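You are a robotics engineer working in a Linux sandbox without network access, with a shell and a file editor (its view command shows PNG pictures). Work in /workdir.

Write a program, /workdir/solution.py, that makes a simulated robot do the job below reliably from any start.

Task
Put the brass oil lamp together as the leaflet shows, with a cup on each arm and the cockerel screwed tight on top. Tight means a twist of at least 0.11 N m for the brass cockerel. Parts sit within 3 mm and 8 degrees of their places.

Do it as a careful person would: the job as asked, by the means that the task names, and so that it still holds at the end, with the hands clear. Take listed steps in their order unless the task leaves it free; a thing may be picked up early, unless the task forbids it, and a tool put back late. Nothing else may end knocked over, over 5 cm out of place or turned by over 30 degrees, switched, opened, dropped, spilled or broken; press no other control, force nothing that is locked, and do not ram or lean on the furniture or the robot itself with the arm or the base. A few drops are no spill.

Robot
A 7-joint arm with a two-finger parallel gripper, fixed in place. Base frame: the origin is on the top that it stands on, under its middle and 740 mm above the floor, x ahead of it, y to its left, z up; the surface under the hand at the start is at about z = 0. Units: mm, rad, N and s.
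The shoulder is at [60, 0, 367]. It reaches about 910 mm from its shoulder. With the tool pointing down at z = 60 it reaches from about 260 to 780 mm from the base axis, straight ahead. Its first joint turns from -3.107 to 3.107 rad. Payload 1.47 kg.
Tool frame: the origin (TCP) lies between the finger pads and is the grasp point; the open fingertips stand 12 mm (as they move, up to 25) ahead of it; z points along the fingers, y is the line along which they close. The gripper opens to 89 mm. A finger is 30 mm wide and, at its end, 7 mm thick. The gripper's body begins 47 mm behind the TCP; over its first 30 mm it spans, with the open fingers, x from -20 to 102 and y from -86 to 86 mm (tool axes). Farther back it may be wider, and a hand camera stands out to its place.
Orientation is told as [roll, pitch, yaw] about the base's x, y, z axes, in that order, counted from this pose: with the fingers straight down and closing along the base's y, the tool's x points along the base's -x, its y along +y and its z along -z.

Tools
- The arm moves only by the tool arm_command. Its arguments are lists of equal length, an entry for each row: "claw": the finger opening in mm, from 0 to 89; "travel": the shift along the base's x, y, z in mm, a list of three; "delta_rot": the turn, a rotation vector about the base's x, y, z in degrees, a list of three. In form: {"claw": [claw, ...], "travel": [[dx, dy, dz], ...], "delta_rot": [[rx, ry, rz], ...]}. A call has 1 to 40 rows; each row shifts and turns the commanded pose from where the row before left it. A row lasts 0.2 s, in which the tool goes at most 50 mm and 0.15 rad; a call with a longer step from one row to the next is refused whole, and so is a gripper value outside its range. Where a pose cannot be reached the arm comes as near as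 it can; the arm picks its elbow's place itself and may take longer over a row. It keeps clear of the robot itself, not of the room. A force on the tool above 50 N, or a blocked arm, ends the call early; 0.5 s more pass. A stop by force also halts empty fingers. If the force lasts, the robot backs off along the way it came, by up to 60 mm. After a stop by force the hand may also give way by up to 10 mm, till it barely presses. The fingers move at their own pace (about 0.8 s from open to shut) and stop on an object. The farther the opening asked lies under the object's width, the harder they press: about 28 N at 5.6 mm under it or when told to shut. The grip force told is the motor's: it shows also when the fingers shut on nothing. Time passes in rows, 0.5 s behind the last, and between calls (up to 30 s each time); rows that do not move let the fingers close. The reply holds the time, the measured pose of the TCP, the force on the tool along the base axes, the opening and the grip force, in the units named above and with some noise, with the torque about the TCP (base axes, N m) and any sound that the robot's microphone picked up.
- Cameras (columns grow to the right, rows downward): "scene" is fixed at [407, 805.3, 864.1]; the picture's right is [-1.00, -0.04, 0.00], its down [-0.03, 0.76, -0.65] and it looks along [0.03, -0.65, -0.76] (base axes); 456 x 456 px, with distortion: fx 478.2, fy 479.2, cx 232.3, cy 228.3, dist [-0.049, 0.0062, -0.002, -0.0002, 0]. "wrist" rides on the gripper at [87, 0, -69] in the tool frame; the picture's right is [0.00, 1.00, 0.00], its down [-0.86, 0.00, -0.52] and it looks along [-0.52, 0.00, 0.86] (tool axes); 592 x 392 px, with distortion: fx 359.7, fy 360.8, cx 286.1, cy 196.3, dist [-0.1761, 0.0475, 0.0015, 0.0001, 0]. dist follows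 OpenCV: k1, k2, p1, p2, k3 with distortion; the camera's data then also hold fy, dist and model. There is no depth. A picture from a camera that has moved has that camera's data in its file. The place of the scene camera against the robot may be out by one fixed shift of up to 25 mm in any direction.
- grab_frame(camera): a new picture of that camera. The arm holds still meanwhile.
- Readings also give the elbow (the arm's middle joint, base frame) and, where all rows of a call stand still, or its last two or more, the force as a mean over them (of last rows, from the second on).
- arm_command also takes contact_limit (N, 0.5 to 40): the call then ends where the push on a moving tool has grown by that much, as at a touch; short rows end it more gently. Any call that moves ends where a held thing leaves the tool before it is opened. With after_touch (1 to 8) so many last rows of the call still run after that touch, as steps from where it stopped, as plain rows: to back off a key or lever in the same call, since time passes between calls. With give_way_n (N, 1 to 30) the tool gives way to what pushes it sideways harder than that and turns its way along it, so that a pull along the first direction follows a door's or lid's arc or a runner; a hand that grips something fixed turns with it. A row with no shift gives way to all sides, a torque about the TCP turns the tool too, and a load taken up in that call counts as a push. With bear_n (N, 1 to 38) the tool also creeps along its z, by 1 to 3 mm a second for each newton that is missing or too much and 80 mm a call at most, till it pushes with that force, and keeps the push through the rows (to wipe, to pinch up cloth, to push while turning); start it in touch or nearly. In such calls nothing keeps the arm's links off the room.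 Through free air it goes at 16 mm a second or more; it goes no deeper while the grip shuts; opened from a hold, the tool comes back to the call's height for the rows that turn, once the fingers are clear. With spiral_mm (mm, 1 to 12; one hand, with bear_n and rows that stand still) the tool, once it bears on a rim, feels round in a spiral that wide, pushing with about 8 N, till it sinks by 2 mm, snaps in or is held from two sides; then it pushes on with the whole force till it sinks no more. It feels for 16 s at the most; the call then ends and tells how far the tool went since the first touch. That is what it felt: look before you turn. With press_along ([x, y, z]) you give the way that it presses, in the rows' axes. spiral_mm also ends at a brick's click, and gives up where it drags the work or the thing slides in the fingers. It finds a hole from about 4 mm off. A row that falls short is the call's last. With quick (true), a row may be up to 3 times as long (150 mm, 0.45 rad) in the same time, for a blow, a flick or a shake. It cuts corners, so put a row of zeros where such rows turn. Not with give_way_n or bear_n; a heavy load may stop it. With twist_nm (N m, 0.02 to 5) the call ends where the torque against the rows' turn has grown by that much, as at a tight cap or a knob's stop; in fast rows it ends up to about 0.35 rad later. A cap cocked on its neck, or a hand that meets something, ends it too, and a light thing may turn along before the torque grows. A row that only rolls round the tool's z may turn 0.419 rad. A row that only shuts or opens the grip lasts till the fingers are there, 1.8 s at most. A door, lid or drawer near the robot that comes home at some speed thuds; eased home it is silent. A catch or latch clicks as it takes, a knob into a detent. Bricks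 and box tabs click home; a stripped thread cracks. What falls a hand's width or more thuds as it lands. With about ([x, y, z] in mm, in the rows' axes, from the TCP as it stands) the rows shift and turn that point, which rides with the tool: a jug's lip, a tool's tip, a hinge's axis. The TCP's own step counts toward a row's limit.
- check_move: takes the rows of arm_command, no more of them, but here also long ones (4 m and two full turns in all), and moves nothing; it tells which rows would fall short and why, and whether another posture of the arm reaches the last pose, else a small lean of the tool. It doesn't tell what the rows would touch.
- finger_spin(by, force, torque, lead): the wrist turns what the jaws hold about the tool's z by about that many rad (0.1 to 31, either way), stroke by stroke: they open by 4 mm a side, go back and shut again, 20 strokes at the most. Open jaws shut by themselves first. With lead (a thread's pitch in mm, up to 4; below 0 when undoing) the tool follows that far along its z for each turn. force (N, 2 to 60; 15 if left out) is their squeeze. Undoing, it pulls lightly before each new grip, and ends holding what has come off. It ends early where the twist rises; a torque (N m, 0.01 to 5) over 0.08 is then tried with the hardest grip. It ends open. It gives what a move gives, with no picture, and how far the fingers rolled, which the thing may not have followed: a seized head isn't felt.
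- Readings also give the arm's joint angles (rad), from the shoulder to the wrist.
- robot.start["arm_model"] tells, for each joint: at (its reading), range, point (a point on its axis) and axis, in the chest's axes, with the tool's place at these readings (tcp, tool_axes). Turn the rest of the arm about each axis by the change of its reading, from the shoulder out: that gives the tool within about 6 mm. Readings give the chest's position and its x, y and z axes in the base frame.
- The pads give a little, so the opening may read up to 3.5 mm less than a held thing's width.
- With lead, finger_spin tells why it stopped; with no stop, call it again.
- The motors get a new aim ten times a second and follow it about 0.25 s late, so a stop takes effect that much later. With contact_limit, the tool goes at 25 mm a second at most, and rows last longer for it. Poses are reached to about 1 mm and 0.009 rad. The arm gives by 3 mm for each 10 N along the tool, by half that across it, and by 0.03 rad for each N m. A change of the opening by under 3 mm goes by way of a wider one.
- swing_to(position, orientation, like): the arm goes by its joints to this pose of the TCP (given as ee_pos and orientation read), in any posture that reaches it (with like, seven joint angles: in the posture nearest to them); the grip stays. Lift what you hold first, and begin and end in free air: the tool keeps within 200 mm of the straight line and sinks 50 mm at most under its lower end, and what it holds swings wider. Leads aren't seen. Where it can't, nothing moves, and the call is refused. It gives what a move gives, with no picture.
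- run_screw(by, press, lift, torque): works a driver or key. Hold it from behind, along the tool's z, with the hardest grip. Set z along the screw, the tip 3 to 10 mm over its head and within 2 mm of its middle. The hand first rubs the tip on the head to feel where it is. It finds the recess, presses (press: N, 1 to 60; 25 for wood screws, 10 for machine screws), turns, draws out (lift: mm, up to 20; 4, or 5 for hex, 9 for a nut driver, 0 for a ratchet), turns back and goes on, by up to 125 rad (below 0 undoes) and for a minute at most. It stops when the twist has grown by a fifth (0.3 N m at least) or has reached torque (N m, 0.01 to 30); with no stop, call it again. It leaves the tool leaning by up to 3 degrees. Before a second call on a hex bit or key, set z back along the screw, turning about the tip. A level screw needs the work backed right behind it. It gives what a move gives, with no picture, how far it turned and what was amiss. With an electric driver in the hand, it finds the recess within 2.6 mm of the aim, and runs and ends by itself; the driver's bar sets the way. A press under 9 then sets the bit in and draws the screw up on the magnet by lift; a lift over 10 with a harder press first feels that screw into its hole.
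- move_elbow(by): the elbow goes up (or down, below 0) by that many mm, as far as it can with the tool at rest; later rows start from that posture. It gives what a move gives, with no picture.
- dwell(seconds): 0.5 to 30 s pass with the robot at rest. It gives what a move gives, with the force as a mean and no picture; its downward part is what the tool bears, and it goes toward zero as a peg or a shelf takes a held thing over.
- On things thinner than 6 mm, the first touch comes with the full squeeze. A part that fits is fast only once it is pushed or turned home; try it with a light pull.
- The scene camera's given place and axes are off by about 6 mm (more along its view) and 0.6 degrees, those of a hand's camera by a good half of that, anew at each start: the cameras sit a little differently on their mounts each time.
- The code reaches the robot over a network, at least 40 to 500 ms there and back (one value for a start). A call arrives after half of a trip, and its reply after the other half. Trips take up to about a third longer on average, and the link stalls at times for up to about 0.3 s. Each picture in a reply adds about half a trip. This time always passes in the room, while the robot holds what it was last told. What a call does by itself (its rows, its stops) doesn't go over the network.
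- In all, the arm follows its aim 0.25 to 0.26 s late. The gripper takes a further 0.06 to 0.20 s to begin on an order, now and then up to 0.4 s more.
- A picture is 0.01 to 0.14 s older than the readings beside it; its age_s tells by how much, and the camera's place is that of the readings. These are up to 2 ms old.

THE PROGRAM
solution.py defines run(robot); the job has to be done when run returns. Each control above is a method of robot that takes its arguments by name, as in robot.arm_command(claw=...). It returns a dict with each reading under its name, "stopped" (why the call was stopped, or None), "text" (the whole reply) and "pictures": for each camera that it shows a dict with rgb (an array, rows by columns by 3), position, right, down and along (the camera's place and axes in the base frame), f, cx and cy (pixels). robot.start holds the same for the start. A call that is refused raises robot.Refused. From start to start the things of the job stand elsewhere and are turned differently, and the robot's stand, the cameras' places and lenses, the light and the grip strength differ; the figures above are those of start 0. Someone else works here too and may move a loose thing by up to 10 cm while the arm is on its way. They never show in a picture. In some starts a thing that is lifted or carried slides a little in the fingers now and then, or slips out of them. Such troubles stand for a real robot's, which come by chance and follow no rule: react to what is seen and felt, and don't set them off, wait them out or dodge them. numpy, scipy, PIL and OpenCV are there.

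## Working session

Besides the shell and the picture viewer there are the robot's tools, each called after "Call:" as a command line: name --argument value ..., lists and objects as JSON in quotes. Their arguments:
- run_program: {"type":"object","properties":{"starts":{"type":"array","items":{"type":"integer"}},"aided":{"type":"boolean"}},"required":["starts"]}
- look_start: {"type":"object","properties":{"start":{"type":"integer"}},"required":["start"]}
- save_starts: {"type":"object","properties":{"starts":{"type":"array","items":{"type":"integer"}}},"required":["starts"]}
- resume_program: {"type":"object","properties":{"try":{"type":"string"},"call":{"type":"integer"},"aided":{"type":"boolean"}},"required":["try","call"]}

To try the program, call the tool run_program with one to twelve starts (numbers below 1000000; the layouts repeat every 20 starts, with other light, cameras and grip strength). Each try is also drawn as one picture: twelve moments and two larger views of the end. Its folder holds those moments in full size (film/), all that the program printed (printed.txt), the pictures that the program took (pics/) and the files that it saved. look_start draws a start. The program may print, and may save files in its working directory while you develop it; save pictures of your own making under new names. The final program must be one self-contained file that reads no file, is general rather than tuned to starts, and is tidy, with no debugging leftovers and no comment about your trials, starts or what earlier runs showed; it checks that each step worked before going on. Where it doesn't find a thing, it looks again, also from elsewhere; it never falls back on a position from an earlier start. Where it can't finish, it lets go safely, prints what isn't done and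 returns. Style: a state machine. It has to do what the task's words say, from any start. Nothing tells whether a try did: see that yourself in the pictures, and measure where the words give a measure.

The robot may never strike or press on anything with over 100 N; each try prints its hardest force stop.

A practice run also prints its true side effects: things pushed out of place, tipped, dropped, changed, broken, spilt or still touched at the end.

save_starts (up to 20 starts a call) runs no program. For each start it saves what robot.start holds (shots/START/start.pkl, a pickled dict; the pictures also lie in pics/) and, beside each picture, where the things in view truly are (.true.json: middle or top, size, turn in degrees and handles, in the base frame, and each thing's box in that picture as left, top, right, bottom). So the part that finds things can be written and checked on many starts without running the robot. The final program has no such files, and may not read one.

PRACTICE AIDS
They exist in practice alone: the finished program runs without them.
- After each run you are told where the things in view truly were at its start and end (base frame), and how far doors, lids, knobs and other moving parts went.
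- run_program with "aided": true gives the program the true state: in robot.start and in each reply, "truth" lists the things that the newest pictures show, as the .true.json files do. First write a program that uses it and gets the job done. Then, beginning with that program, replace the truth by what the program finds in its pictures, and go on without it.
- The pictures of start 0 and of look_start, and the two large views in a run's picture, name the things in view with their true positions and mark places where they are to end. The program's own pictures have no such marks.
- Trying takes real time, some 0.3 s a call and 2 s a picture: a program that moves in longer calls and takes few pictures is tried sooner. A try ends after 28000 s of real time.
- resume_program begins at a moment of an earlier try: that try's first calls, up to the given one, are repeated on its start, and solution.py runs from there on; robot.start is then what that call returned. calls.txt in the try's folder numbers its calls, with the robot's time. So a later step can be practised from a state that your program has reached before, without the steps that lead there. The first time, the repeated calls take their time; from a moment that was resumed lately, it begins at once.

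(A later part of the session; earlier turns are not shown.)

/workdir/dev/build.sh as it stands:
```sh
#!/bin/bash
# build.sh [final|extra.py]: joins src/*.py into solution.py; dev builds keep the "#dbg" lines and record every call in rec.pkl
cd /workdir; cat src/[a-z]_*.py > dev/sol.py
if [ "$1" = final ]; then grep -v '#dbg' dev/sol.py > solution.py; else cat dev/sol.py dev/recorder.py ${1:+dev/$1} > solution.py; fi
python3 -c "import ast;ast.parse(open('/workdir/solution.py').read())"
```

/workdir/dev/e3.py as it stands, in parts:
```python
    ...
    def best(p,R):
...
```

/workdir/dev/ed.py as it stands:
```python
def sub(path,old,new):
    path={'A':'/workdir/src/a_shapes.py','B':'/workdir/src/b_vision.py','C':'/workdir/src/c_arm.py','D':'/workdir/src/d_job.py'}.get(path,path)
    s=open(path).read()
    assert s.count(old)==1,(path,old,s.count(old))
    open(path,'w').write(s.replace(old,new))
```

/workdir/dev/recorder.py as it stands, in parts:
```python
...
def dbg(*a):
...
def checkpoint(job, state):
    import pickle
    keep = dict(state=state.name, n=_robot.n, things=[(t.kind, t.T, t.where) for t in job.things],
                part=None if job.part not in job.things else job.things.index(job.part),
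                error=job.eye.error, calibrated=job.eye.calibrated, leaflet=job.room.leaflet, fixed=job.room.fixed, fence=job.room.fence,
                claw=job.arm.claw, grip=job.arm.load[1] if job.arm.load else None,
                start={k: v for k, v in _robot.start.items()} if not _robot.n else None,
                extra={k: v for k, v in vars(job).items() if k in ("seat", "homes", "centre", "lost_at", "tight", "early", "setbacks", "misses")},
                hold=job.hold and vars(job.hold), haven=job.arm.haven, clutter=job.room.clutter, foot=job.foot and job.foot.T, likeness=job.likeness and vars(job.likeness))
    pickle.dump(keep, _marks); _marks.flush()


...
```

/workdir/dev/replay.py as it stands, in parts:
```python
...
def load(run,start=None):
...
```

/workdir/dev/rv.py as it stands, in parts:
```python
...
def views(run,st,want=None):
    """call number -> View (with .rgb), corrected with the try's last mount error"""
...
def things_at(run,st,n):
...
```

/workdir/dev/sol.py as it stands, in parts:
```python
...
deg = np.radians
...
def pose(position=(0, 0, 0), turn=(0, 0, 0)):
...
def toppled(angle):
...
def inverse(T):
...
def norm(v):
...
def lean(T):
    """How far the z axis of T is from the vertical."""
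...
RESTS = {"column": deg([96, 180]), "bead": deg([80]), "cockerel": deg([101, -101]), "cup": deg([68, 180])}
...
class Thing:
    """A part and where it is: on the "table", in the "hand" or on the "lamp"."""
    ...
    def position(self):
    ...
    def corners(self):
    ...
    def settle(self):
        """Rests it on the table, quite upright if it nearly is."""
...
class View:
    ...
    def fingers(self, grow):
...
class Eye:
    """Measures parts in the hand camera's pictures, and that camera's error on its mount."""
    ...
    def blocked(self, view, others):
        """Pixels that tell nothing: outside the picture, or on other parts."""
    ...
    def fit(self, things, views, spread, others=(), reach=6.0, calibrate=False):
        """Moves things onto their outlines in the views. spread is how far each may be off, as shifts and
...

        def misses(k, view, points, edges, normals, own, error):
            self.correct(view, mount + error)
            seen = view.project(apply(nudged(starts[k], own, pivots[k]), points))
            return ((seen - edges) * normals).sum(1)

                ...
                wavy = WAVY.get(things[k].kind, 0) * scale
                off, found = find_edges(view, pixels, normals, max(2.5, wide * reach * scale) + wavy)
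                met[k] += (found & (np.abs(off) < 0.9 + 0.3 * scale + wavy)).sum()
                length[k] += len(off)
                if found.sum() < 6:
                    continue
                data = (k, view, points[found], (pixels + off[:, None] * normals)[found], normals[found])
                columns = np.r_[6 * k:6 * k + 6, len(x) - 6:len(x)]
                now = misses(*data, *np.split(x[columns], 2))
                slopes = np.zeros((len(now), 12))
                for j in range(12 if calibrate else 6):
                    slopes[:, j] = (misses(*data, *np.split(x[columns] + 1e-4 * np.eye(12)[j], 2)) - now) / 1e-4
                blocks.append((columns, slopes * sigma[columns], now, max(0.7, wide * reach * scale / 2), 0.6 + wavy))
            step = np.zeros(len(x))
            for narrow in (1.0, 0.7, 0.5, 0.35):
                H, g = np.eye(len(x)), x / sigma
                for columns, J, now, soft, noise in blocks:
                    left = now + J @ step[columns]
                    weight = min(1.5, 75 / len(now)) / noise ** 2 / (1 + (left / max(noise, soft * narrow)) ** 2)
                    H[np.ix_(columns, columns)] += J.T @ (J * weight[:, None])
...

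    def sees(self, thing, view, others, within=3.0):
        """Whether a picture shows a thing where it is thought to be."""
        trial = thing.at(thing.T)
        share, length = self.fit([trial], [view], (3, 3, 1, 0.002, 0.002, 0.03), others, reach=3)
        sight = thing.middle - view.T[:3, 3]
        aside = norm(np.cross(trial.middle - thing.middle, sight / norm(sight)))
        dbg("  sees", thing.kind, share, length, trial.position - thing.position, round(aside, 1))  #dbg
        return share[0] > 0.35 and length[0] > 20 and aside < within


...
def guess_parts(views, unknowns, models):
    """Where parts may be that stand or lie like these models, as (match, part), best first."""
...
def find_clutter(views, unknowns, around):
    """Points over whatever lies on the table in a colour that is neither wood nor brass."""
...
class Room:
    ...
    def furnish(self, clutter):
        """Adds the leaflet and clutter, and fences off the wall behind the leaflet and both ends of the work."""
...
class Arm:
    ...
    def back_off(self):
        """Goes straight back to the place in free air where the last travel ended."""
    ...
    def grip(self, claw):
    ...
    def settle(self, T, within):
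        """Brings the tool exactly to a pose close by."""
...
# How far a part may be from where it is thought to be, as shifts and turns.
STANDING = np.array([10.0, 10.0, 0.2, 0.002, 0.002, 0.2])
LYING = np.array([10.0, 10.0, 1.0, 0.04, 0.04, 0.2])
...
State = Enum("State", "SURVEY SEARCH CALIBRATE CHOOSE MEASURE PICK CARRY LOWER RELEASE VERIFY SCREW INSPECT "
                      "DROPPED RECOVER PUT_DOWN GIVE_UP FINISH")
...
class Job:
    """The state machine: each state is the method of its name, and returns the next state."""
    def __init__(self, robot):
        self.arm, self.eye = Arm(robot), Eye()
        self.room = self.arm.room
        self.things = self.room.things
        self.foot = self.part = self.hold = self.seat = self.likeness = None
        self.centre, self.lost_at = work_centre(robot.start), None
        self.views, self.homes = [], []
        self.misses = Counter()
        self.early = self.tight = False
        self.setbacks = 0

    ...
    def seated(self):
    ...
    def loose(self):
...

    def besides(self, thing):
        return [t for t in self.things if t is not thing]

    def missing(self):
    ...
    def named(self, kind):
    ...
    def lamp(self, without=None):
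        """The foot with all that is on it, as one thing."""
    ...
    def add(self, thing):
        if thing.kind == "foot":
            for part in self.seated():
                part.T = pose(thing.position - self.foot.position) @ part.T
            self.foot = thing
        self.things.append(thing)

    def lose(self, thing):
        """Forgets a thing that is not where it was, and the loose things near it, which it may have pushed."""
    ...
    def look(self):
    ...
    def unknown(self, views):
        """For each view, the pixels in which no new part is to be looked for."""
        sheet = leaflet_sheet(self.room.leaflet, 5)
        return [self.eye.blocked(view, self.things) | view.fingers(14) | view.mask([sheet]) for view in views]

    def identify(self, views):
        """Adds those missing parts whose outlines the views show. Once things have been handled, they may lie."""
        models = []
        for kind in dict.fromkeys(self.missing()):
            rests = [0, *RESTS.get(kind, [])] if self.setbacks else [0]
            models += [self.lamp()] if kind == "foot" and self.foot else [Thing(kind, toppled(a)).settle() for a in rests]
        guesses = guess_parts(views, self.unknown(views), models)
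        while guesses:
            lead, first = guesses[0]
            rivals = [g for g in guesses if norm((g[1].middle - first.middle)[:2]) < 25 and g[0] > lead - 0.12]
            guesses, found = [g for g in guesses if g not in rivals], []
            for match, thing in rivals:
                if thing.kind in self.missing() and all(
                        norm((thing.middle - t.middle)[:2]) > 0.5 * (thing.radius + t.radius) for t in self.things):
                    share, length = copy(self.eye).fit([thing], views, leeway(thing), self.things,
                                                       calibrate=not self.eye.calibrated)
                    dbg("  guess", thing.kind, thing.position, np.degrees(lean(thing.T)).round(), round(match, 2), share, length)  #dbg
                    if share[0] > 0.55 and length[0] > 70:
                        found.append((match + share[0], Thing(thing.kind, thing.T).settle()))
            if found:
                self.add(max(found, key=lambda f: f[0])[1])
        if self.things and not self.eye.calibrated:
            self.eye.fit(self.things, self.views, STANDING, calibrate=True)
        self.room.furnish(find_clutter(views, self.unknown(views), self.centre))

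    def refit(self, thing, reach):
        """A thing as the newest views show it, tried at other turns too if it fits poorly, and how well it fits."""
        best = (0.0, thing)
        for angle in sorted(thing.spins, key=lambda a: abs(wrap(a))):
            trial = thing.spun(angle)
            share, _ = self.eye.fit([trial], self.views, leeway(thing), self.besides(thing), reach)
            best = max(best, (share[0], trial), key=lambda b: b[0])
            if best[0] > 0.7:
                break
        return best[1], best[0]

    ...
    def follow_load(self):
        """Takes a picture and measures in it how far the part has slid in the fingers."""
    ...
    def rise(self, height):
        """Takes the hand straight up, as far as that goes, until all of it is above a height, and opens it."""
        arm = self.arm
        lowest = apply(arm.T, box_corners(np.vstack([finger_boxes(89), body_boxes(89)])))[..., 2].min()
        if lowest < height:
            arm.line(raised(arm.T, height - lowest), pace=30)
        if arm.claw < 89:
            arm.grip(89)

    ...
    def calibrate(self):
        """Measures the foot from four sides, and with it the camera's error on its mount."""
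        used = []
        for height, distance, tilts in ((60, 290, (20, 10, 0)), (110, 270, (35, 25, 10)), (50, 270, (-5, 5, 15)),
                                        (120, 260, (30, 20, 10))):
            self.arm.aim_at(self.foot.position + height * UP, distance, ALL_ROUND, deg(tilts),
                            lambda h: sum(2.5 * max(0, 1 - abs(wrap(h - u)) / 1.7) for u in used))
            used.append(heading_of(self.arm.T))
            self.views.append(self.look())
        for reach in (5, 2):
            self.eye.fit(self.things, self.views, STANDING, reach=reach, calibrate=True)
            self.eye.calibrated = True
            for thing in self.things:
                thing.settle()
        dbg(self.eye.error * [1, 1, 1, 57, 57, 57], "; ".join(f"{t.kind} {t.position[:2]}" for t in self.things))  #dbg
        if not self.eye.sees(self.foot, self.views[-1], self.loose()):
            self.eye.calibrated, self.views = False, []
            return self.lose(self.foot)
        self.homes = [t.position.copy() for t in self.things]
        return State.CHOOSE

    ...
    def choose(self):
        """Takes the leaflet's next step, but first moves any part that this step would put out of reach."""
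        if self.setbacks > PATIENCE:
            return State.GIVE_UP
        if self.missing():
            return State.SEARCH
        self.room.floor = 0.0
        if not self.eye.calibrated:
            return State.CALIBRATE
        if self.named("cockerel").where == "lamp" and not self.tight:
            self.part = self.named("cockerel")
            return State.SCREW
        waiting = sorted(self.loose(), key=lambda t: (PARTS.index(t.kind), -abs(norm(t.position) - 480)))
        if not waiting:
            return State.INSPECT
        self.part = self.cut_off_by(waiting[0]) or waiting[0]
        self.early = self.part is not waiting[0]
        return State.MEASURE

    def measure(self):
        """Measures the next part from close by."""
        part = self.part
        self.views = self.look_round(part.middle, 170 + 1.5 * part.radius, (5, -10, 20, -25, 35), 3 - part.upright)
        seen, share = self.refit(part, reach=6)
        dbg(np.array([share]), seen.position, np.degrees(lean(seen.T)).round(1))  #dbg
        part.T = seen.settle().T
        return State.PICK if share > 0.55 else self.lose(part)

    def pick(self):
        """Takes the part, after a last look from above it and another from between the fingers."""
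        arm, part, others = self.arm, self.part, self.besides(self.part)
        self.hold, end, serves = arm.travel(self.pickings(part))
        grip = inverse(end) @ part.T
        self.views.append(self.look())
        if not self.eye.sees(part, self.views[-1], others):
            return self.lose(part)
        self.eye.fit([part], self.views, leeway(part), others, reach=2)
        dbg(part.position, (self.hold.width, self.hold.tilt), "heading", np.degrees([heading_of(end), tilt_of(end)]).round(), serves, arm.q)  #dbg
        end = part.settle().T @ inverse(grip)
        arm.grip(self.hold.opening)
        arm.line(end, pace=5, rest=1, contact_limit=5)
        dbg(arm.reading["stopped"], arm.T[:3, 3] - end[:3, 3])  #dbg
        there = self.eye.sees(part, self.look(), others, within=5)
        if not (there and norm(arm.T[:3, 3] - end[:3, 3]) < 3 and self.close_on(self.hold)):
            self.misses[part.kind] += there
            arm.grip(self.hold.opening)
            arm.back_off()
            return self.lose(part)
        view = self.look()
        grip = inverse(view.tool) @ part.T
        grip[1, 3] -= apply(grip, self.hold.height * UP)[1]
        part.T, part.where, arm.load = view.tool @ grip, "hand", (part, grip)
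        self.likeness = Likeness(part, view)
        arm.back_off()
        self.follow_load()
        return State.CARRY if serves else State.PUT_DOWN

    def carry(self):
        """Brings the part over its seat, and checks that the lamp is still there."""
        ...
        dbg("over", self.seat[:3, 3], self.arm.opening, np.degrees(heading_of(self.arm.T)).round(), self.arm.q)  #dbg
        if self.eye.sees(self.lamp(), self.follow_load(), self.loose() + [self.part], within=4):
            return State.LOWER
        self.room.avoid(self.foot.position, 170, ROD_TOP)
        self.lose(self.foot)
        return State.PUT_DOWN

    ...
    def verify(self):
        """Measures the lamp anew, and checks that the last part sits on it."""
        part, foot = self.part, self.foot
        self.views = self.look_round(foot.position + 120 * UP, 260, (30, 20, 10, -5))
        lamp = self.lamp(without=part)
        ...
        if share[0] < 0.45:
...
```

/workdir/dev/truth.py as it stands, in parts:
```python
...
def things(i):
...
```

```bash
cd /workdir/dev && python3 - <<'E'
from ed import sub
# things whose places are known
sub('D','''    def besides(self, thing):
        return [t for t in self.things if t is not thing]
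''','''    def located(self):
        """The things whose places are known, which those on a lost foot are not."""
        return [t for t in self.things if t.where != "lamp" or self.foot in self.things]

    def besides(self, thing):
        return [t for t in self.things if t is not thing]
''')
sub('D','''            for part in self.seated():
                part.T = pose(thing.position - self.foot.position) @ part.T
            self.foot = thing
''','''            for part in self.seated():
                part.T = thing.T @ inverse(self.foot.T) @ part.T
            self.foot, self.doubt = thing, self.eye.calibrated
''')
sub('D',"self.early = self.tight = False","self.early = self.tight = self.doubt = False")
sub('D',"return [self.eye.blocked(view, self.things) | view.fingers(14)","return [self.eye.blocked(view, self.located()) | view.fingers(14)")
old=open('/workdir/src/d_job.py').read()
a=old.index("    def identify(self, views):"); b=old.index("    def refit(self")
new='''    def models(self):
        """The missing parts as they may stand and, once things have been handled, lie."""
        for kind in dict.fromkeys(self.missing()):
            if kind == "foot" and self.foot:
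                yield self.lamp()
            else:
                rests = RESTS.get(kind, []) if self.setbacks else []
                yield from (Thing(kind, toppled(angle)).settle() for angle in (0, *rests))

    def identify(self, views):
        """Adds those missing parts whose outlines the views show; at each place the one that fits best."""
        guesses = guess_parts(views, self.unknown(views), list(self.models()))
        while guesses:
            lead, first = guesses[0]
            rivals = [g for g in guesses if norm((g[1].middle - first.middle)[:2]) < 25 and g[0] > lead - 0.12]
            guesses, found, known = [g for g in guesses if g not in rivals], [], self.located()
            for match, thing in rivals:
                if thing.kind in self.missing() and all(
                        norm((thing.middle - t.middle)[:2]) > 0.5 * (thing.radius + t.radius) for t in known):
                    share, length = copy(self.eye).fit([thing], views, RESTING, known,
                                                       calibrate=not self.eye.calibrated)
                    dbg("  guess", thing.kind, thing.position, np.degrees(lean(thing.T)).round(), round(match, 2), share, length)  #dbg
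                    if share[0] > 0.5 and length[0] > 70:
                        found.append((match + share[0] + 0.05 * thing.upright, Thing(thing.kind, thing.T).settle()))
            if found:
                self.add(max(found, key=lambda f: f[0])[1])
        if self.things and not self.eye.calibrated:
            self.eye.fit(self.things, self.views, RESTING, calibrate=True)
        self.room.furnish(find_clutter(views, self.unknown(views), self.centre))

'''
open('/workdir/src/d_job.py','w').write((old[:a]+new+old[b:]).replace("STANDING","RESTING"))
sub('D','''        if self.eye.sees(self.lamp(), self.follow_load(), self.loose() + [self.part], within=4):
            return State.LOWER
''','''        if not self.eye.misses(self.lamp(), self.follow_load(), self.loose() + [self.part]):
            return State.LOWER
''')
sub('D',"if not self.eye.sees(self.foot, self.views[-1], self.loose()):\n            self.eye.calibrated, self.views = False, []","if self.eye.misses(self.foot, self.views[-1], self.loose()):\n            self.eye, self.views = Eye(), []")
sub('D',"if not self.eye.sees(part, self.views[-1], others):","if self.eye.misses(part, self.views[-1], others, within=3):")
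sub('D',"there = self.eye.sees(part, self.look(), others, within=5)","there = not self.eye.misses(part, self.look(), others, within=5)")
sub('B','''    def sees(self, thing, view, others, within=3.0):
        """Whether a picture shows a thing where it is thought to be."""''','''    def misses(self, thing, view, others, within=10.0):
        """Whether a picture shows that a thing is not where it is thought to be."""''')
sub('B',"return share[0] > 0.35 and length[0] > 20 and aside < within","return length[0] > 40 and (share[0] < 0.35 or aside > within)")
s=open('/workdir/src/b_vision.py').read()
s=s.replace("def misses(k, view","def residuals(k, view").replace("now = misses(*data","now = residuals(*data").replace("slopes[:, j] = (misses(*data, *np.split(x[columns] + 1e-4 * np.eye(12)[j], 2)) - now) / 1e-4","slopes[:, j] = (residuals(*data, *np.split(x[columns] + 1e-4 * np.eye(12)[j], 2)) - now) / 1e-4")
open('/workdir/src/b_vision.py','w').write(s)
# the misses counter gets another name
s=open('/workdir/src/d_job.py').read().replace("self.misses","self.fumbles"); open('/workdir/src/d_job.py','w').write(s)
s=open('recorder.py').read().replace('"misses"','"fumbles", "doubt"'); open('recorder.py','w').write(s)
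sub('D','''            return State.CALIBRATE
        if self.named("cockerel")''','''            return State.CALIBRATE
        if self.doubt:
            return State.VERIFY
        if self.named("cockerel")''')
sub('D','''        part, foot = self.part, self.foot
''','''        part, foot, self.doubt = self.part, self.foot, False
''')
sub('D','''        arm = self.arm
        if not arm.load:
            arm.grip(arm.opening + 20)
        arm.back_off()
''','''        arm, self.doubt = self.arm, self.part is not None
        if not arm.load:
            arm.grip(arm.opening + 20)
        arm.back_off()
''')
sub('D','''        dbg(np.array([share]), seen.position, np.degrees(lean(seen.T)).round(1))  #dbg
        part.T = seen.settle().T
        return State.PICK if share > 0.55 else self.lose(part)
''','''        dbg(np.array([share]), seen.position, np.degrees(lean(seen.T)).round(1), seen.corners[:, 2].min())  #dbg
        if share < 0.55 or abs(seen.corners[:, 2].min()) > 4 or abs(lean(seen.T) - lean(part.T)) > deg(12):
            return self.lose(part)
        part.T = seen.settle().T
        return State.PICK
''')
E
./build.sh && cp sol.py /tmp/sol_check.py && cat > t_ident.py <<'E'
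from rv import *
import time,sys
for run,st,n0,n1 in ((14,13,136,149),(14,13,106,113),(14,14,208,222),(14,14,172,179),(14,14,82,90)):
    V,eye=views(run,st,range(n0+1,n1+1))
    L=load(run,st); th,m=things_at(run,st,n0)
    j=Job(type('R',(),{'start':L[0][2]})); j.things[:]=th
    j.foot=next((t for t in th if t.kind=='foot'),None) or Thing('foot',m['foot'])
    j.eye.error=m['error']; j.eye.calibrated=True; j.room.leaflet=m['leaflet']; j.setbacks=1
    print('==',st,n0,j.missing(),list(V)); t=time.time()
    j.identify(list(V.values())); print(j.missing(),round(time.time()-t,1),[(t.kind,t.position.round(),round(np.degrees(lean(t.T)))) for t in j.things if t not in th])
E
export OMP_NUM_THREADS=1 OPENBLAS_NUM_THREADS=1; python3 t_ident.py 2>&1 | cut -c1-330
```

```text
== 13 136 ['foot', 'column', 'branch', 'bead', 'cockerel', 'cup', 'cup', 'cup'] [139, 141, 143, 145, 147, 149]
  guess foot [515.74  56.38  -0.62] 0.0 0.9 [0.81] [2532.]
  guess bead [360.77 105.13   0.01] 0.0 0.83 [0.85] [330.]
  guess bead [374.19 118.14  13.92] 80.0 0.73 [0.44] [272.]
  guess column [477.74 286.12  -0.03] 0.0 0.82 [0.87] [574.]
  guess column [478.76 284.04  65.52] 180.0 0.81 [0.64] [589.]
  guess cup [476.36 292.59  34.07] 180.0 0.74 [0.33] [424.]
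  guess cup [477.3  288.78  -0.24] 0.0 0.73 [0.46] [395.]
  guess cup [491.29 306.35  11.12] 68.0 0.7 [0.46] [388.]
  guess cup [444.17 188.7    0.1 ] 0.0 0.81 [0.88] [424.]
  guess cup [439.94 190.34  34.6 ] 180.0 0.74 [0.34] [467.]
  guess cup [734.46 436.98  -0.03] 0.0 0.8 [0.8] [206.]
  guess cup [744.76 466.52  11.21] 68.0 0.77 [0.69] [207.]
  guess cup [746.59 451.76  34.09] 180.0 0.72 [0.37] [205.]
  guess cockerel [ 420.16 -111.19   -0.05] 0.0 0.78 [0.81] [332.]
  guess cockerel [ 420.16 -111.22   -0.04] 0.0 0.78 [0.82] [332.]
  guess cup [506.91 384.99   0.02] 0.0 0.78 [0.66] [326.]
  guess cup [518.74 414.64  11.37] 68.0 0.74 [0.53] [303.]
  guess cup [509.46 396.99  34.26] 180.0 0.72 [0.4] [307.]
  guess branch [ -57.08 -305.08    0.  ] 0.0 0.53 [0.24] [143.]
  guess branch [273.73 -19.92   0.02] 0.0 0.61 [0.78] [1131.]
  guess branch [273.73 -19.92   0.02] 0.0 0.61 [0.79] [1130.]
[] 40.5 [('foot', array([516.,  56.,   0.]), 0), ('bead', array([361., 105.,   0.]), 0), ('column', array([478., 286.,   0.]), 0), ('cup', array([444., 189.,   0.]), 0), ('cup', array([734., 437.,   0.]), 0), ('cockerel', array([ 420., -111.,    0.]), 0), ('cup', array([507., 385.,   0.]), 0), ('branch', array([274., -20.,   0.]
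== 13 106 ['foot', 'bead', 'cup'] [109, 111, 113]
  guess foot [516.1   56.85  -0.29] 0.0 0.91 [0.81] [1745.]
  guess cup [444.51 188.97  -0.06] 0.0 0.82 [0.8] [233.]
  guess cup [438.98 197.99  34.3 ] 180.0 0.72 [0.31] [248.]
  guess cup [419.49 191.15  11.36] 68.0 0.7 [0.33] [236.]
  guess bead [361.43 105.52  -0.05] 0.0 0.81 [0.79] [253.]
[] 2.7 [('foot', array([516.,  57.,   0.]), 0), ('cup', array([445., 189.,   0.]), 0), ('bead', array([361., 106.,   0.]), 0)]
== 14 208 ['foot', 'column', 'branch', 'bead', 'cockerel', 'cup', 'cup', 'cup'] [212, 214, 216, 218, 220, 222]
  guess foot [319.53 262.4   -0.52] 0.0 0.9 [0.82] [2218.]
  guess column [489.43  59.72  -0.02] 0.0 0.84 [0.85] [412.]
  guess column [489.41  59.55  -0.04] 0.0 0.83 [0.88] [416.]
  guess column [489.71  63.35  65.91] 180.0 0.8 [0.45] [413.]
  guess column [489.8   63.55  65.89] 180.0 0.79 [0.44] [418.]
  guess cup [514.16 300.31   0.  ] 0.0 0.81 [0.86] [417.]
  guess cup [518.09 306.98  34.48] 180.0 0.73 [0.35] [439.]
  guess cup [535.28 303.04  11.38] 68.0 0.71 [0.34] [406.]
  guess cup [525.14 155.09   0.03] 0.0 0.79 [0.76] [429.]
  guess cup [529.55 150.47  34.5 ] 180.0 0.71 [0.36] [459.]
  guess cup [533.03 134.38  11.47] 68.0 0.69 [0.37] [445.]
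  guess bead [391.31  13.89  -0.04] 0.0 0.77 [0.84] [305.]
  guess bead [384.43  -1.41  13.84] 80.0 0.72 [0.6] [310.]
  guess cup [672.58 443.56   0.09] 0.0 0.74 [0.65] [262.]
  guess cup [688.54 471.5   11.33] 68.0 0.72 [0.51] [253.]
  guess cup [685.36 449.52  34.16] 180.0 0.7 [0.43] [263.]
  guess cockerel [ 339.08 -123.99   -0.18] 0.0 0.73 [0.8] [264.]
  guess cockerel [ 339.06 -123.96   -0.19] 0.0 0.72 [0.81] [263.]
  guess cockerel [ 344.61 -111.12   17.58] 101.0 0.64 [0.41] [264.]
  guess cockerel [ 344.81 -111.02   17.59] 101.0 0.63 [0.42] [260.]
  guess cockerel [ 344.79 -111.14   17.55] 101.0 0.63 [0.42] [261.]
  guess branch [ -59.18 -303.6     0.01] 0.0 0.56 [0.17] [142.]
  guess branch [223.05 -22.62  -0.06] 0.0 0.59 [0.77] [991.]
  guess branch [223.05 -22.63  -0.06] 0.0 0.59 [0.77] [990.]
  guess branch [223.06 -22.62  -0.05] 0.0 0.58 [0.77] [992.]
[] 44.0 [('foot', array([320., 262.,   0.]), 0), ('column', array([489.,  60.,   0.]), 0), ('cup', array([514., 300.,   0.]), 0), ('cup', array([525., 155.,   0.]), 0), ('bead', array([391.,  14.,   0.]), 0), ('cup', array([673., 444.,   0.]), 0), ('cockerel', array([ 339., -124.,    0.]), 0), ('branch', array([223., -23.,   0.]
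== 14 172 ['foot'] [175, 177, 179]
  guess foot [319.72 262.19  -0.52] 0.0 0.91 [0.8] [1704.]
[] 0.6 [('foot', array([320., 262.,   0.]), 0)]
== 14 82 ['pan', 'cup', 'cup'] [86, 88, 90]
  guess pan [639.71 240.29   0.13] 0.0 0.91 [0.97] [2036.]
  guess cup [514.09 300.04  -0.01] 0.0 0.84 [0.87] [349.]
  guess cup [485.29 310.87  11.87] 68.0 0.77 [0.31] [325.]
  guess cup [502.67 299.46  34.28] 180.0 0.74 [0.34] [325.]
  guess cup [525.27 155.01   0.31] 0.0 0.78 [0.74] [277.]
  guess cup [511.4  130.32  11.46] 68.0 0.78 [0.49] [242.]
  guess cup [518.27 144.68  34.11] 180.0 0.73 [0.31] [241.]
[] 3.0 [('pan', array([640., 240.,   0.]), 0), ('cup', array([514., 300.,   0.]), 0), ('cup', array([525., 155.,   0.]), 0)]
```

```bash
cd /workdir && dev/build.sh topple.py
```

```text
(no output)
```

Call:
run_program --starts '[13,14]'

```text
start 13: the program ran to its end; ended at 1138 s after 552 calls; force stops 0; side effects: none; picture: runs/015_start13/film.png
truly, at the start (base frame, mm): lamp foot middle [515.0, 59.0, 102.0], turned 117.0 degrees; drip pan middle [685.0, 273.0, 11.0], turned -89.0 degrees; tall column middle [303.0, 144.0, 33.0], turned -67.0 degrees; three-armed branch middle [285.0, -31.0, 13.0], turned -136.0 degrees; oil cup middle [507.0, 386.0, 17.0], turned 78.0 degrees; oil cup middle [444.0, 189.0, 17.0], turned 128.0 degrees; oil cup middle [735.0, 438.0, 17.0], turned -140.0 degrees; round bead middle [361.0, 105.0, 18.0], turned -38.0 degrees; brass cockerel middle [420.0, -112.0, 34.0], turned 39.0 degrees
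truly, at the end (base frame, mm): lamp foot middle [516.0, 59.0, 102.0], turned 117.0 degrees; drip pan middle [516.0, 58.0, 51.0], turned -52.0 degrees; tall column middle [516.0, 59.0, 95.0], turned -43.0 degrees; three-armed branch middle [526.0, 70.0, 141.0], turned -43.0 degrees; oil cup middle [453.0, 72.0, 155.0], turned 150.0 degrees; oil cup middle [560.0, 105.0, 155.0], turned 0.0 degrees; oil cup middle [534.0, -2.0, 155.0], turned -73.0 degrees; round bead middle [516.0, 59.0, 172.0], turned -86.0 degrees; brass cockerel middle [514.0, 59.0, 224.0], turned -4.0 degrees; leaflet middle [676.0, -100.0, 133.0], turned -134.0 degrees
Looking for the column.
The column slipped from the fingers.
Looking for the column.
The column slipped from the fingers.
Looking for the column.
CARRY: no clear way
The column slipped from the fingers.
Looking for the column.
Looking for the bead.
Looking for the cockerel.
Looking for the cup.
Looking for the cup.
The lamp is assembled.

start 14: the program ran to its end; ended at 1641 s after 586 calls; force stops 0; side effects: none; picture: runs/015_start14/film.png
truly, at the start (base frame, mm): lamp foot middle [318.0, 202.0, 102.0], turned -11.0 degrees; drip pan middle [636.0, 239.0, 11.0], turned -131.0 degrees; tall column middle [488.0, 77.0, 33.0], turned -150.0 degrees; three-armed branch middle [235.0, -33.0, 13.0], turned -129.0 degrees; oil cup middle [514.0, 300.0, 17.0], turned 88.0 degrees; oil cup middle [525.0, 155.0, 17.0], turned 105.0 degrees; oil cup middle [672.0, 443.0, 17.0], turned -65.0 degrees; round bead middle [391.0, 14.0, 18.0], turned 96.0 degrees; brass cockerel middle [339.0, -125.0, 34.0], turned 118.0 degrees; leaflet middle [674.0, -54.0, 133.0], turned -136.0 degrees
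truly, at the end (base frame, mm): lamp foot middle [318.0, 202.0, 102.0], turned -11.0 degrees; drip pan middle [319.0, 202.0, 51.0], turned -55.0 degrees; tall column middle [318.0, 203.0, 95.0], turned -142.0 degrees; three-armed branch middle [323.0, 187.0, 141.0], turned -163.0 degrees; oil cup middle [514.0, 300.0, 17.0], turned 88.0 degrees; oil cup middle [525.0, 155.0, 17.0], turned 105.0 degrees; oil cup middle [672.0, 443.0, 17.0], turned -65.0 degrees; round bead middle [319.0, 203.0, 172.0], turned 68.0 degrees; brass cockerel middle [441.0, 42.0, 21.0], turned -106.0 degrees; orange t-shirt middle [40.0, -294.0, 24.0]; folded teal t-shirt middle [204.0, -505.0, 31.0], turned -134.0 degrees; folded yellow t-shirt middle [205.0, -502.0, 10.0], turned -136.0 degrees
Looking for the column.
Looking for the bead.
Looking for the cockerel.
Looking for the cockerel.
Looking for the cockerel.
Not found: cockerel.
Looking for the cockerel.
Looking for the cockerel.
Looking for the cockerel.
Looking for the cockerel.
Looking for the cockerel.
Not found: cockerel.
Not on the lamp: cockerel, cup, cup, cup.
The cockerel is not screwed tight.
```

```bash
cd /workdir && awk '/PRACTICE DROP/{f=1} f' runs/015_start13/log.txt | grep -v 'guess\|  None\|sees' | cut -c1-140 | head -175
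```

```text
[222] PRACTICE DROP [373.8 165.7  57.7]
[222] DROPPED bead 468.0
[223] SEARCH bead 468.8
[230] CHOOSE bead 481.0
[230] MEASURE bead 481.0
[234] [0.93] [369.63 195.21   0.24] 0.0 0.22945200822412515
[234] PICK bead 490.6
[236] [369.6  195.24   0.2 ] (32, 15) heading [-150.   15.] True [ 0.53  0.31  0.03  2.39 -0.    0.7   0.04]
[238] None [-0.06 -0.32 -0.12]
[240] width 31.4 27.9 [-0.3, 0.0, 1.5] [-0.04, -0.03, 0.0]
[243] in hand 31.4 [-0.  0. -0.] [ 0.  0. -0.] 0.67
[243] CARRY bead 502.5
[245] over [515.24  58.66 154.  ] 31.4 -135.0 [ 0.18  0.21  0.01  1.96 -0.16  1.2  -0.52]
[246] in hand 31.4 [-0.  0. -0.] [ 0.  0. -0.] 0.6
[246] LOWER bead 506.7
[249]   stopped in row 6:  [ 1.2   0.1  48.82] [-0.4, 0.4, 0.9]
[252]   stopped in row 7:  [ 0.2   0.4  -0.28] [-0.6, -1.1, 0.7]
[252] RELEASE bead 518.5
[255] VERIFY bead 523.4
[259] lamp [0.77] [515.21  58.65   0.03] [-0.03 -0.01  0.  ]
[259] branch [0.86] [ -0.52  -0.48 127.99] [ 0.11 -0.46  0.49]
[259] bead [0.79] [  0.12   0.63 153.83] [ 0.34 -0.13 11.65]
[259] CHOOSE bead 528.0
[259] MEASURE cockerel 528.0
[263] [0.83] [ 420.99 -110.8     0.13] 0.0 0.11389360469369028
[263] PICK cockerel 537.4
[265] [ 420.93 -110.88    0.05] (10, 0) heading [-140.   -0.] True [-0.29  0.12 -0.01  2.59  0.01  0.43 -1.  ]
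[267] None [0.77 0.08 0.1 ]
[269] width 10.1 28.4 [0.0, 0.5, -0.1] [0.04, 0.0, -0.02]
[272] in hand 10.1 [0. 0. 0.] [-0.  0.  0.] 0.67
[272] CARRY cockerel 549.7
[275] PRACTICE DROP [348.1 -65.5  58. ]
[275] DROPPED cockerel 559.0
[276] SEARCH cockerel 559.8
[283] CHOOSE cockerel 572.1
[283] MEASURE cockerel 572.1
[289] [0.65] [362.59 -23.15  17.56] 100.4 0.33507695276152916
[289] PICK cockerel 592.5
[291] [362.77 -22.99  16.83] (29.6, -85) heading [-244.   15.] True [-0.2   0.19  0.01  2.66  0.49  0.48  0.47]
[293] None [ 0.29  1.65 -0.3 ]
[295] width 30.0 27.9 [-0.2, -0.1, 1.1] [0.0, -0.02, -0.01]
[298] in hand 30.0 [ 0. -0.  0.] [-0.  0.  0.] 0.72
[298] CARRY cockerel 608.8
[300] over [515.22  58.66 199.  ] 29.5 -255.0 [ 0.86  0.63 -0.18  1.97 -1.09  1.65  2.6 ]
[301] in hand 29.5 [-0.    0.56 -0.94] [ 2.2  0.1 -5.4] 0.39
[301] LOWER cockerel 615.6
[303]   stopped in row 8:  [-0.05 -0.11 -1.06] [-1.0, -0.2, 0.7]
[303] RELEASE cockerel 622.0
[306] VERIFY cockerel 627.3
[311] lamp [0.77] [515.62  58.63  -0.01] [ 0.4  -0.03 -0.  ]
[311] branch [0.92] [ -0.46  -0.39 128.1 ] [ 0.47  0.08 -0.41]
[311] cockerel [0.73] [ -0.52  -0.5  197.86] [-0.13  0.23 -3.28]
[311] CHOOSE cockerel 635.9
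[311] SCREW cockerel 635.9
[316] width 29.0 28.1 [0.2, 0.4, 0.2] [0.0, 0.0, 0.02]
[320] width 28.6 28.0 [-0.3, -0.3, -1.0] [-0.01, 0.03, -0.02]
[324] width 28.8 27.8 [-0.1, -0.5, 0.3] [-0.04, -0.02, -0.01]
[328] width 28.7 27.0 [-0.2, -0.1, 0.6] [0.01, 0.04, 0.02]
[332] width 28.9 28.1 [0.0, 0.0, 0.6] [0.0, 0.01, 0.02]
[336] width 28.7 27.6 [0.0, 0.3, 0.9] [0.01, 0.04, -0.01]
[340] width 29.2 27.5 [-1.1, -0.2, 0.2] [-0.02, 0.02, 0.03]
[344] width 28.9 27.8 [-1.2, -0.3, -0.8] [0.02, 0.02, 0.0]
[348] width 28.9 27.8 [-0.5, -1.1, 0.0] [-0.01, 0.0, -0.05]
[352] width 28.8 28.0 [0.0, -0.2, 1.0] [-0.05, 0.04, -0.01]
[356] width 29.1 28.0 [0.3, -0.1, 0.4] [-0.11, 0.04, 0.03]
[360] width 29.0 27.8 [-1.1, -0.5, 0.2] [-0.07, 0.0, 0.05]
[364] width 28.9 27.2 [-0.4, -1.0, 0.5] [-0.11, -0.04, 0.01]
[365]   stopped in row 19: the torque grew by th [ 0.38  0.06 30.2 ] [-0.3, 0.0, -0.4] [0.02, 0.0, -0.1] 0.106
[366]   stopped in row 5: the torque grew by the [ 0.38  0.06 30.1 ] [-0.2, -0.3, 0.3] [0.01, 0.04, -0.17] 0.209
[367] screwed True [0.   0.   0.76]
[369] VERIFY cockerel 820.2
[374] lamp [0.82] [515.82  58.44  -0.09] [ 0.4 -0.2 -0. ]
[374] branch [0.94] [ -0.66  -0.37 127.92] [-0.06 -0.09 -0.17]
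[374] cockerel [0.8] [  0.03  -0.11 189.76] [-1.11 -0.47 -4.31]
[374] CHOOSE cockerel 826.4
[374] MEASURE cup 826.4
[378] [0.92] [734.84 438.31  -0.12] 0.0 -0.1306105183709571
[378] PICK cup 835.6
[380] [734.8  438.19  -0.53] (46, 30) heading [40. 30.] True [ 0.8   1.28 -0.44  0.95  0.83  0.52  2.58]
[382] None [ 1.21  1.52 -0.3 ]
[384] width 45.7 27.7 [-1.1, -0.4, -0.3] [0.0, -0.02, 0.0]
[387] in hand 45.7 [0. 0. 0.] [ 0. -0.  0.] 0.67
[387] CARRY cup 848.8
[390] PRACTICE DROP [374.  165.9  58.4]
[390] DROPPED cup 855.1
[391] SEARCH cup 855.9
[398] CHOOSE cup 867.1
[398] MEASURE cup 867.1
[402] [0.91] [506.65 385.29  -0.28] 0.0 -0.27988033272511637
[402] PICK cup 876.0
[404] [506.71 385.33  -0.36] (46, 15) heading [-104.   15.] True [ 0.77  0.89 -0.01  1.38 -0.15  1.09 -0.48]
[406] None [ 0.38 -0.21  0.56]
[408] width 45.7 27.9 [0.7, 0.0, 0.9] [0.02, 0.0, -0.01]
[411] in hand 45.7 [-0.  0.  0.] [ 0. -0.  0.] 0.81
[411] CARRY cup 888.2
[415] PRACTICE DROP [347.6 -65.7  57.7]
[415] DROPPED cup 897.9
[416] SEARCH cup 898.7
[423] CHOOSE cup 910.7
[423] MEASURE cup 910.7
[429] [0.91] [343.31 -46.83  10.45] 66.9 -0.49980127427839705
[429] PICK cup 924.3
[432] [343.26 -46.83  10.43] (46, 15) heading [-82. -52.] True [-1.44  0.65  0.73  2.35  0.2   0.99 -2.55]
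[434] None [-0.14  0.12 -0.59]
[436] width 43.9 28.4 [1.2, 1.7, 0.9] [0.0, 0.01, 0.02]
[439] in hand 43.9 [-0.  0.  0.] [ 0.  0. -0.] 0.61
[439] CARRY cup 941.3
[441] over [452.62  72.81 137.66] 43.9 -45.0 [ 0.09 -0.12  0.17  2.58 -0.38  0.58 -1.78]
[442] in hand 43.9 [-0.  0.  0.] [ 0.  0. -0.] 0.36
[442] LOWER cup 949.0
[446]   stopped in row 6:  [ 0.01 -0.07 -0.19] [-0.6, -0.6, 0.5]
[446] RELEASE cup 957.0
[449] VERIFY cup 961.4
[455] lamp [0.75] [516.25  58.25  -0.14] [ 0.63 -0.3  -0.  ]
[455] branch [0.88] [ -0.87  -0.44 127.92] [-0.01  0.17  0.57]
[455] cup [0.9] [-63.29  13.21 137.85] [0.66 0.94 0.25]
[455] CHOOSE cup 970.2
[455] MEASURE cup 970.2
[464] [0.88] [376.98 141.74  10.42] 66.3 -0.4733001779943766
[464] PICK cup 985.8
[466] [377.12 141.68  10.41] (46, 30) heading [ 82. -36.] True [ 1.27  0.55 -0.56  2.21 -0.15  0.96  2.54]
[468] None [-1.4  -0.55  0.96]
[470] width 44.3 27.4 [0.1, -0.2, -0.4] [0.02, -0.02, 0.03]
[473] in hand 44.3 [ 0. -0.  0.] [-0.  0.  0.] 0.67
[473] CARRY cup 1001.9
[476] over [534.14  -3.13 137.96] 44.3 90.0 [-0.2   0.26 -0.02  2.1   0.62  1.    0.95]
[477] in hand 44.3 [ 0. -0.  0.] [-0.  0.  0.] 0.35
[477] LOWER cup 1008.7
[483]   stopped in row 6:  [-0.6  -0.31  0.21] [0.9, 0.6, 0.2]
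[483] RELEASE cup 1018.4
[486] VERIFY cup 1022.9
[490] lamp [0.78] [516.27  58.57  -0.14] [ 0.34  0.18 -0.  ]
[490] branch [0.93] [ -0.8   -0.17 127.86] [ 0.02 -0.25 -0.75]
[490] cup [0.93] [ 17.51 -60.99 137.98] [ 0.24  0.59 -1.79]
[490] CHOOSE cup 1027.3
[490] MEASURE cup 1027.3
[497] [0.87] [450.67 246.08  10.48] 66.3 -0.4167106080847738
[497] PICK cup 1041.1
[499] [450.67 246.01  10.5 ] (46, -55) heading [-77.  11.] False [ 0.65  0.47  0.02  2.12 -0.28  0.68 -0.9 ]
[501] None [ 0.02 -0.09  0.18]
[503] width 45.7 27.1 [-0.1, -1.4, -0.5] [-0.03, 0.03, -0.03]
[506] in hand 45.7 [-0. -0.  0.] [ 0.  0. -0.] 0.67
[506] PUT_DOWN cup 1056.8
[509] in hand 45.7 [ 0.    0.25 -0.47] [-0.5 -0.  -0. ] 0.44
[514] CHOOSE cup 1075.0
[514] MEASURE cup 1075.0
[520] [0.96] [475.42 285.89  -0.39] 0.0 -0.3943556720373441
[520] PICK cup 1086.4
[522] [475.42 285.83  -0.41] (46, 15) heading [-31.  15.] True [ 0.63  0.49  0.02  2.17 -0.61  0.45 -1.42]
[524] None [-0.06  0.09  0.86]
[526] width 45.0 28.0 [0.2, 0.2, 0.2] [0.03, -0.03, 0.0]
[529] in hand 45.0 [0. 0. 0.] [-0. -0. -0.] 0.66
[529] CARRY cup 1097.9
[531] over [559.23 104.81 138.11] 43.9 -105.0 [ 0.3   0.37 -0.    1.89 -0.25  1.04 -0.87]
[532] in hand 43.9 [-0.24  0.89  3.95] [-2.5 -0.7 -0. ] 0.44
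[532] LOWER cup 1102.4
[536]   stopped in row 7:  [ 0.84 -0.1  -0.07] [-0.6, -0.7, 0.2]
[536] RELEASE cup 1111.1
[539] VERIFY cup 1115.8
[545] lamp [0.72] [516.13  58.38  -0.1 ] [ 0.02 -0.1  -0.  ]
[545] branch [0.84] [ -0.53  -0.11 127.71] [1.   0.17 0.85]
[545] cup [0.96] [ 43.35  46.45 137.62] [0.57 0.86 2.38]
[545] CHOOSE cup 1124.7
[545] INSPECT cup 1124.7
[551] pan [0.98] [ 0.14 -0.26 39.74] [-0.26  0.22  0.48]
[551] branch [0.89] [ -0.81  -0.66 127.76] [-1.04  0.22 -0.51]
[551] column [0.84] [-1.2   0.17 61.68] [ 0.    0.21 15.22]
[551] bead [0.93] [ -0.22  -0.3  153.46] [-0.85 -0.56  2.76]
[551] cockerel [0.82] [ -0.45  -0.04 190.  ] [-0.4  -0.57  3.8 ]
[551] cup [0.92] [ 17.23 -60.38 137.54] [0.51 0.16 1.59]
[551] cup [0.83] [ 43.54  46.65 137.54] [ 0.91 -0.28 -4.34]
[551] cup [0.87] [-62.39  13.94 137.32] [ 0.37 -0.76  2.33]
```

```bash
cd /workdir && awk '/MEASURE cockerel/{f=1} f' runs/015_start14/log.txt | cut -c1-140 | head -90
```

```text
[200] MEASURE cockerel 410.8
[204] [0.85] [ 338.65 -123.43    0.03] 0.1 -0.004254397423207844
[204] PICK cockerel 420.8
[206]   sees cockerel [0.88] [207.] [-0.34 -0.04  1.28] 0.6
[206] [ 338.52 -123.53   -0.02] (10, 0) heading [-62.  -0.] True [-0.27 -0.08 -0.15  2.84 -0.04  0.39 -2.44]
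[208] None [-2.02  0.03 -0.3 ]
[209]   sees cockerel [0.88] [288.] [-0.02 -0.12  0.47] 0.4
[210] width 10.2 28.0 [0.8, -0.2, 0.1] [-0.01, 0.04, -0.02]
[213] in hand 10.2 [ 0. -0. -0.] [ 0.  0. -0.] 0.67
[213] CARRY cockerel 434.7
[218] PRACTICE DROP [439.7  46.1  57.6]
[218] DROPPED cockerel 452.0
[219] SEARCH cockerel 452.9
[226]   guess cup [524.91 155.1    0.21] 0.0 0.84 [0.8] [289.]
[226]   guess cup [535.1  183.86  11.51] 68.0 0.77 [0.38] [256.]
[226]   guess cup [531.06 167.28  34.16] 180.0 0.75 [0.33] [252.]
[226]   guess cockerel [435.41  21.03   0.25] 0.0 0.6 [0.41] [335.]
[226]   guess cockerel [435.47  21.11   0.29] 0.0 0.6 [0.42] [340.]
[226]   guess cockerel [435.61  11.09  17.66] 101.0 0.51 [0.32] [462.]
[226]   guess cockerel [434.57  10.63  17.64] 101.0 0.51 [0.36] [455.]
[226]   guess cockerel [435.61  11.08  17.67] 101.0 0.51 [0.32] [462.]
[226]   guess cockerel [434.43  10.49  17.68] 101.0 0.51 [0.34] [456.]
[226]   guess cockerel [434.46  10.53  17.66] 101.0 0.51 [0.37] [460.]
[226]   guess cockerel [430.75  12.36  17.66] 101.0 0.5 [0.33] [458.]
[226]   guess cockerel [444.93  42.85  -0.14] 0.0 0.53 [0.24] [325.]
[232]   guess cockerel [  34.82 -356.53   17.69] 101.0 0.68 [0.29] [56.]
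[232]   guess cockerel [  37.92 -352.64   17.68] 101.0 0.68 [0.32] [56.]
[232]   guess cockerel [ 102.25 -444.98   17.69] 101.0 0.67 [0.27] [52.]
[232]   guess cockerel [ 107.75 -421.78   17.68] 101.0 0.65 [0.31] [64.]
[232]   guess cockerel [  22.52 -331.4    17.69] 101.0 0.64 [0.15] [62.]
[232]   guess cockerel [  28.08 -330.1    17.69] 101.0 0.62 [0.11] [56.]
[232]   guess cockerel [430.69  13.06  17.69] 101.0 0.61 [0.34] [422.]
[232]   guess cockerel [431.21  12.55  17.63] 101.0 0.6 [0.37] [430.]
[232]   guess cockerel [436.16  20.26   0.48] 0.0 0.57 [0.23] [416.]
[232]   guess cockerel [431.54  11.59  17.69] 101.0 0.56 [0.35] [428.]
[232]   guess cockerel [432.11  11.2   17.84] 101.0 0.54 [0.31] [422.]
[232]   guess cockerel [437.8   22.21   0.41] 0.0 0.54 [0.24] [417.]
[232]   guess cockerel [  34.17 -260.52   -0.01] 0.0 0.6 [0.12] [75.]
[232]   guess cockerel [ 162.94 -373.95    0.  ] 0.0 0.54 [0.19] [86.]
[245]   guess cockerel [703.69  69.13   0.07] 0.0 0.71 [0.36] [83.]
[245]   guess cockerel [429.29   9.95  17.73] 101.0 0.55 [0.39] [310.]
[245]   guess cockerel [445.62  49.98   0.06] 0.0 0.54 [0.24] [234.]
[245]   guess cockerel [428.38  10.15  17.69] 101.0 0.53 [0.36] [312.]
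[245]   guess cockerel [429.41  10.01  17.71] 101.0 0.53 [0.39] [309.]
[245]   guess cockerel [446.85  51.82   0.04] 0.0 0.53 [0.25] [236.]
[245]   guess cockerel [446.78  50.86  17.71] 101.0 0.52 [0.22] [263.]
[245]   guess cockerel [445.62  48.64  17.53] 101.0 0.52 [0.19] [264.]
[245]   guess cockerel [434.42   8.17  17.76] 101.0 0.52 [0.35] [303.]
[245]   guess cockerel [440.95  39.11  -0.05] 0.0 0.51 [0.23] [240.]
[255]   guess cockerel [-98.96 -37.41  17.68] 101.0 0.71 [0.11] [160.]
[255]   guess cockerel [-98.95 -37.66  17.68] 101.0 0.68 [0.12] [157.]
[255]   guess cockerel [430.51  12.5   17.7 ] 101.0 0.68 [0.44] [90.]
[255]   guess cockerel [429.79  12.8   17.71] 101.0 0.66 [0.52] [90.]
[255]   guess cockerel [460.84  80.3   17.66] 101.0 0.58 [0.35] [109.]
[255]   guess cockerel [460.17  79.91  17.67] 101.0 0.57 [0.37] [110.]
[255] CHOOSE cockerel 538.4
[255] MEASURE cockerel 538.4
[261] [0.3] [429.31  11.33  18.8 ] 102.2 -1.0749879455648923
[261] SEARCH cockerel 571.7
[267]   guess cockerel [561.27 -66.14   0.23] 0.0 0.59 [0.16] [361.]
[267]   guess cockerel [571.43 -50.39  17.8 ] 101.0 0.58 [0.12] [390.]
[267]   guess cockerel [564.57 -53.    17.85] 101.0 0.57 [0.08] [381.]
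[267]   guess cockerel [701.32  76.58   0.09] 0.0 0.56 [0.34] [152.]
[267]   guess cockerel [434.8   19.53   0.5 ] 0.0 0.54 [0.29] [326.]
[267]   guess cockerel [439.58  32.5   -0.24] 0.0 0.53 [0.2] [333.]
[267]   guess cockerel [443.03  46.71  -0.17] 0.0 0.5 [0.24] [331.]
[267]   guess cockerel [430.52  11.33  17.74] 101.0 0.5 [0.29] [454.]
[267]   guess cockerel [430.64  10.72  17.83] 101.0 0.5 [0.27] [455.]
[267]   guess cockerel [428.57  10.86  17.54] 101.0 0.49 [0.24] [459.]
[267]   guess cockerel [428.53  10.78  17.53] 101.0 0.49 [0.25] [458.]
[267]   guess cockerel [447.72  54.54  17.73] 101.0 0.48 [0.15] [459.]
[267]   guess cockerel [447.4   56.37  17.73] 101.0 0.47 [0.14] [454.]
[273]   guess cockerel [ 268.84 -433.58   17.69] 101.0 0.71 [0.38] [73.]
[273]   guess cockerel [ 271.16 -437.29   17.68] 101.0 0.71 [0.33] [72.]
[273]   guess cockerel [ 271.1  -436.32   17.68] 101.0 0.71 [0.31] [71.]
[273]   guess cockerel [ 266.79 -440.75   17.68] 101.0 0.7 [0.33] [76.]
[273]   guess cockerel [ 266.61 -440.57   17.68] 101.0 0.7 [0.34] [74.]
[273]   guess cockerel [ 267.47 -440.     17.68] 101.0 0.7 [0.32] [76.]
[273]   guess cockerel [  95.74 -354.32   17.69] 101.0 0.71 [0.47] [38.]
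[273]   guess cockerel [  33.82 -375.81   17.67] 101.0 0.71 [0.55] [49.]
[273]   guess cockerel [ 238.02 -414.67   17.7 ] 101.0 0.66 [0.38] [71.]
[273]   guess cockerel [ 239.86 -415.77   17.68] 101.0 0.66 [0.35] [74.]
[273]   guess cockerel [ 137.97 -404.17   17.7 ] 101.0 0.66 [0.37] [70.]
[273]   guess cockerel [ 134.84 -394.62   17.68] 101.0 0.65 [0.25] [69.]
[273]   guess cockerel [  29.27 -338.55   17.69] 101.0 0.64 [0.25] [55.]
[273]   guess cockerel [  31.28 -336.63   17.69] 101.0 0.63 [0.21] [56.]
[273]   guess cockerel [556.85 -66.41  17.7 ] 101.0 0.61 [0.25] [149.]
[273]   guess cockerel [ 75.6  -51.99   0.01] 0.0 0.61 [0.08] [252.]
[273]   guess cockerel [452.16  60.43  17.92] 101.0 0.58 [0.2] [426.]
[273]   guess cockerel [453.36  59.53  17.7 ] 101.0 0.58 [0.21] [429.]
```

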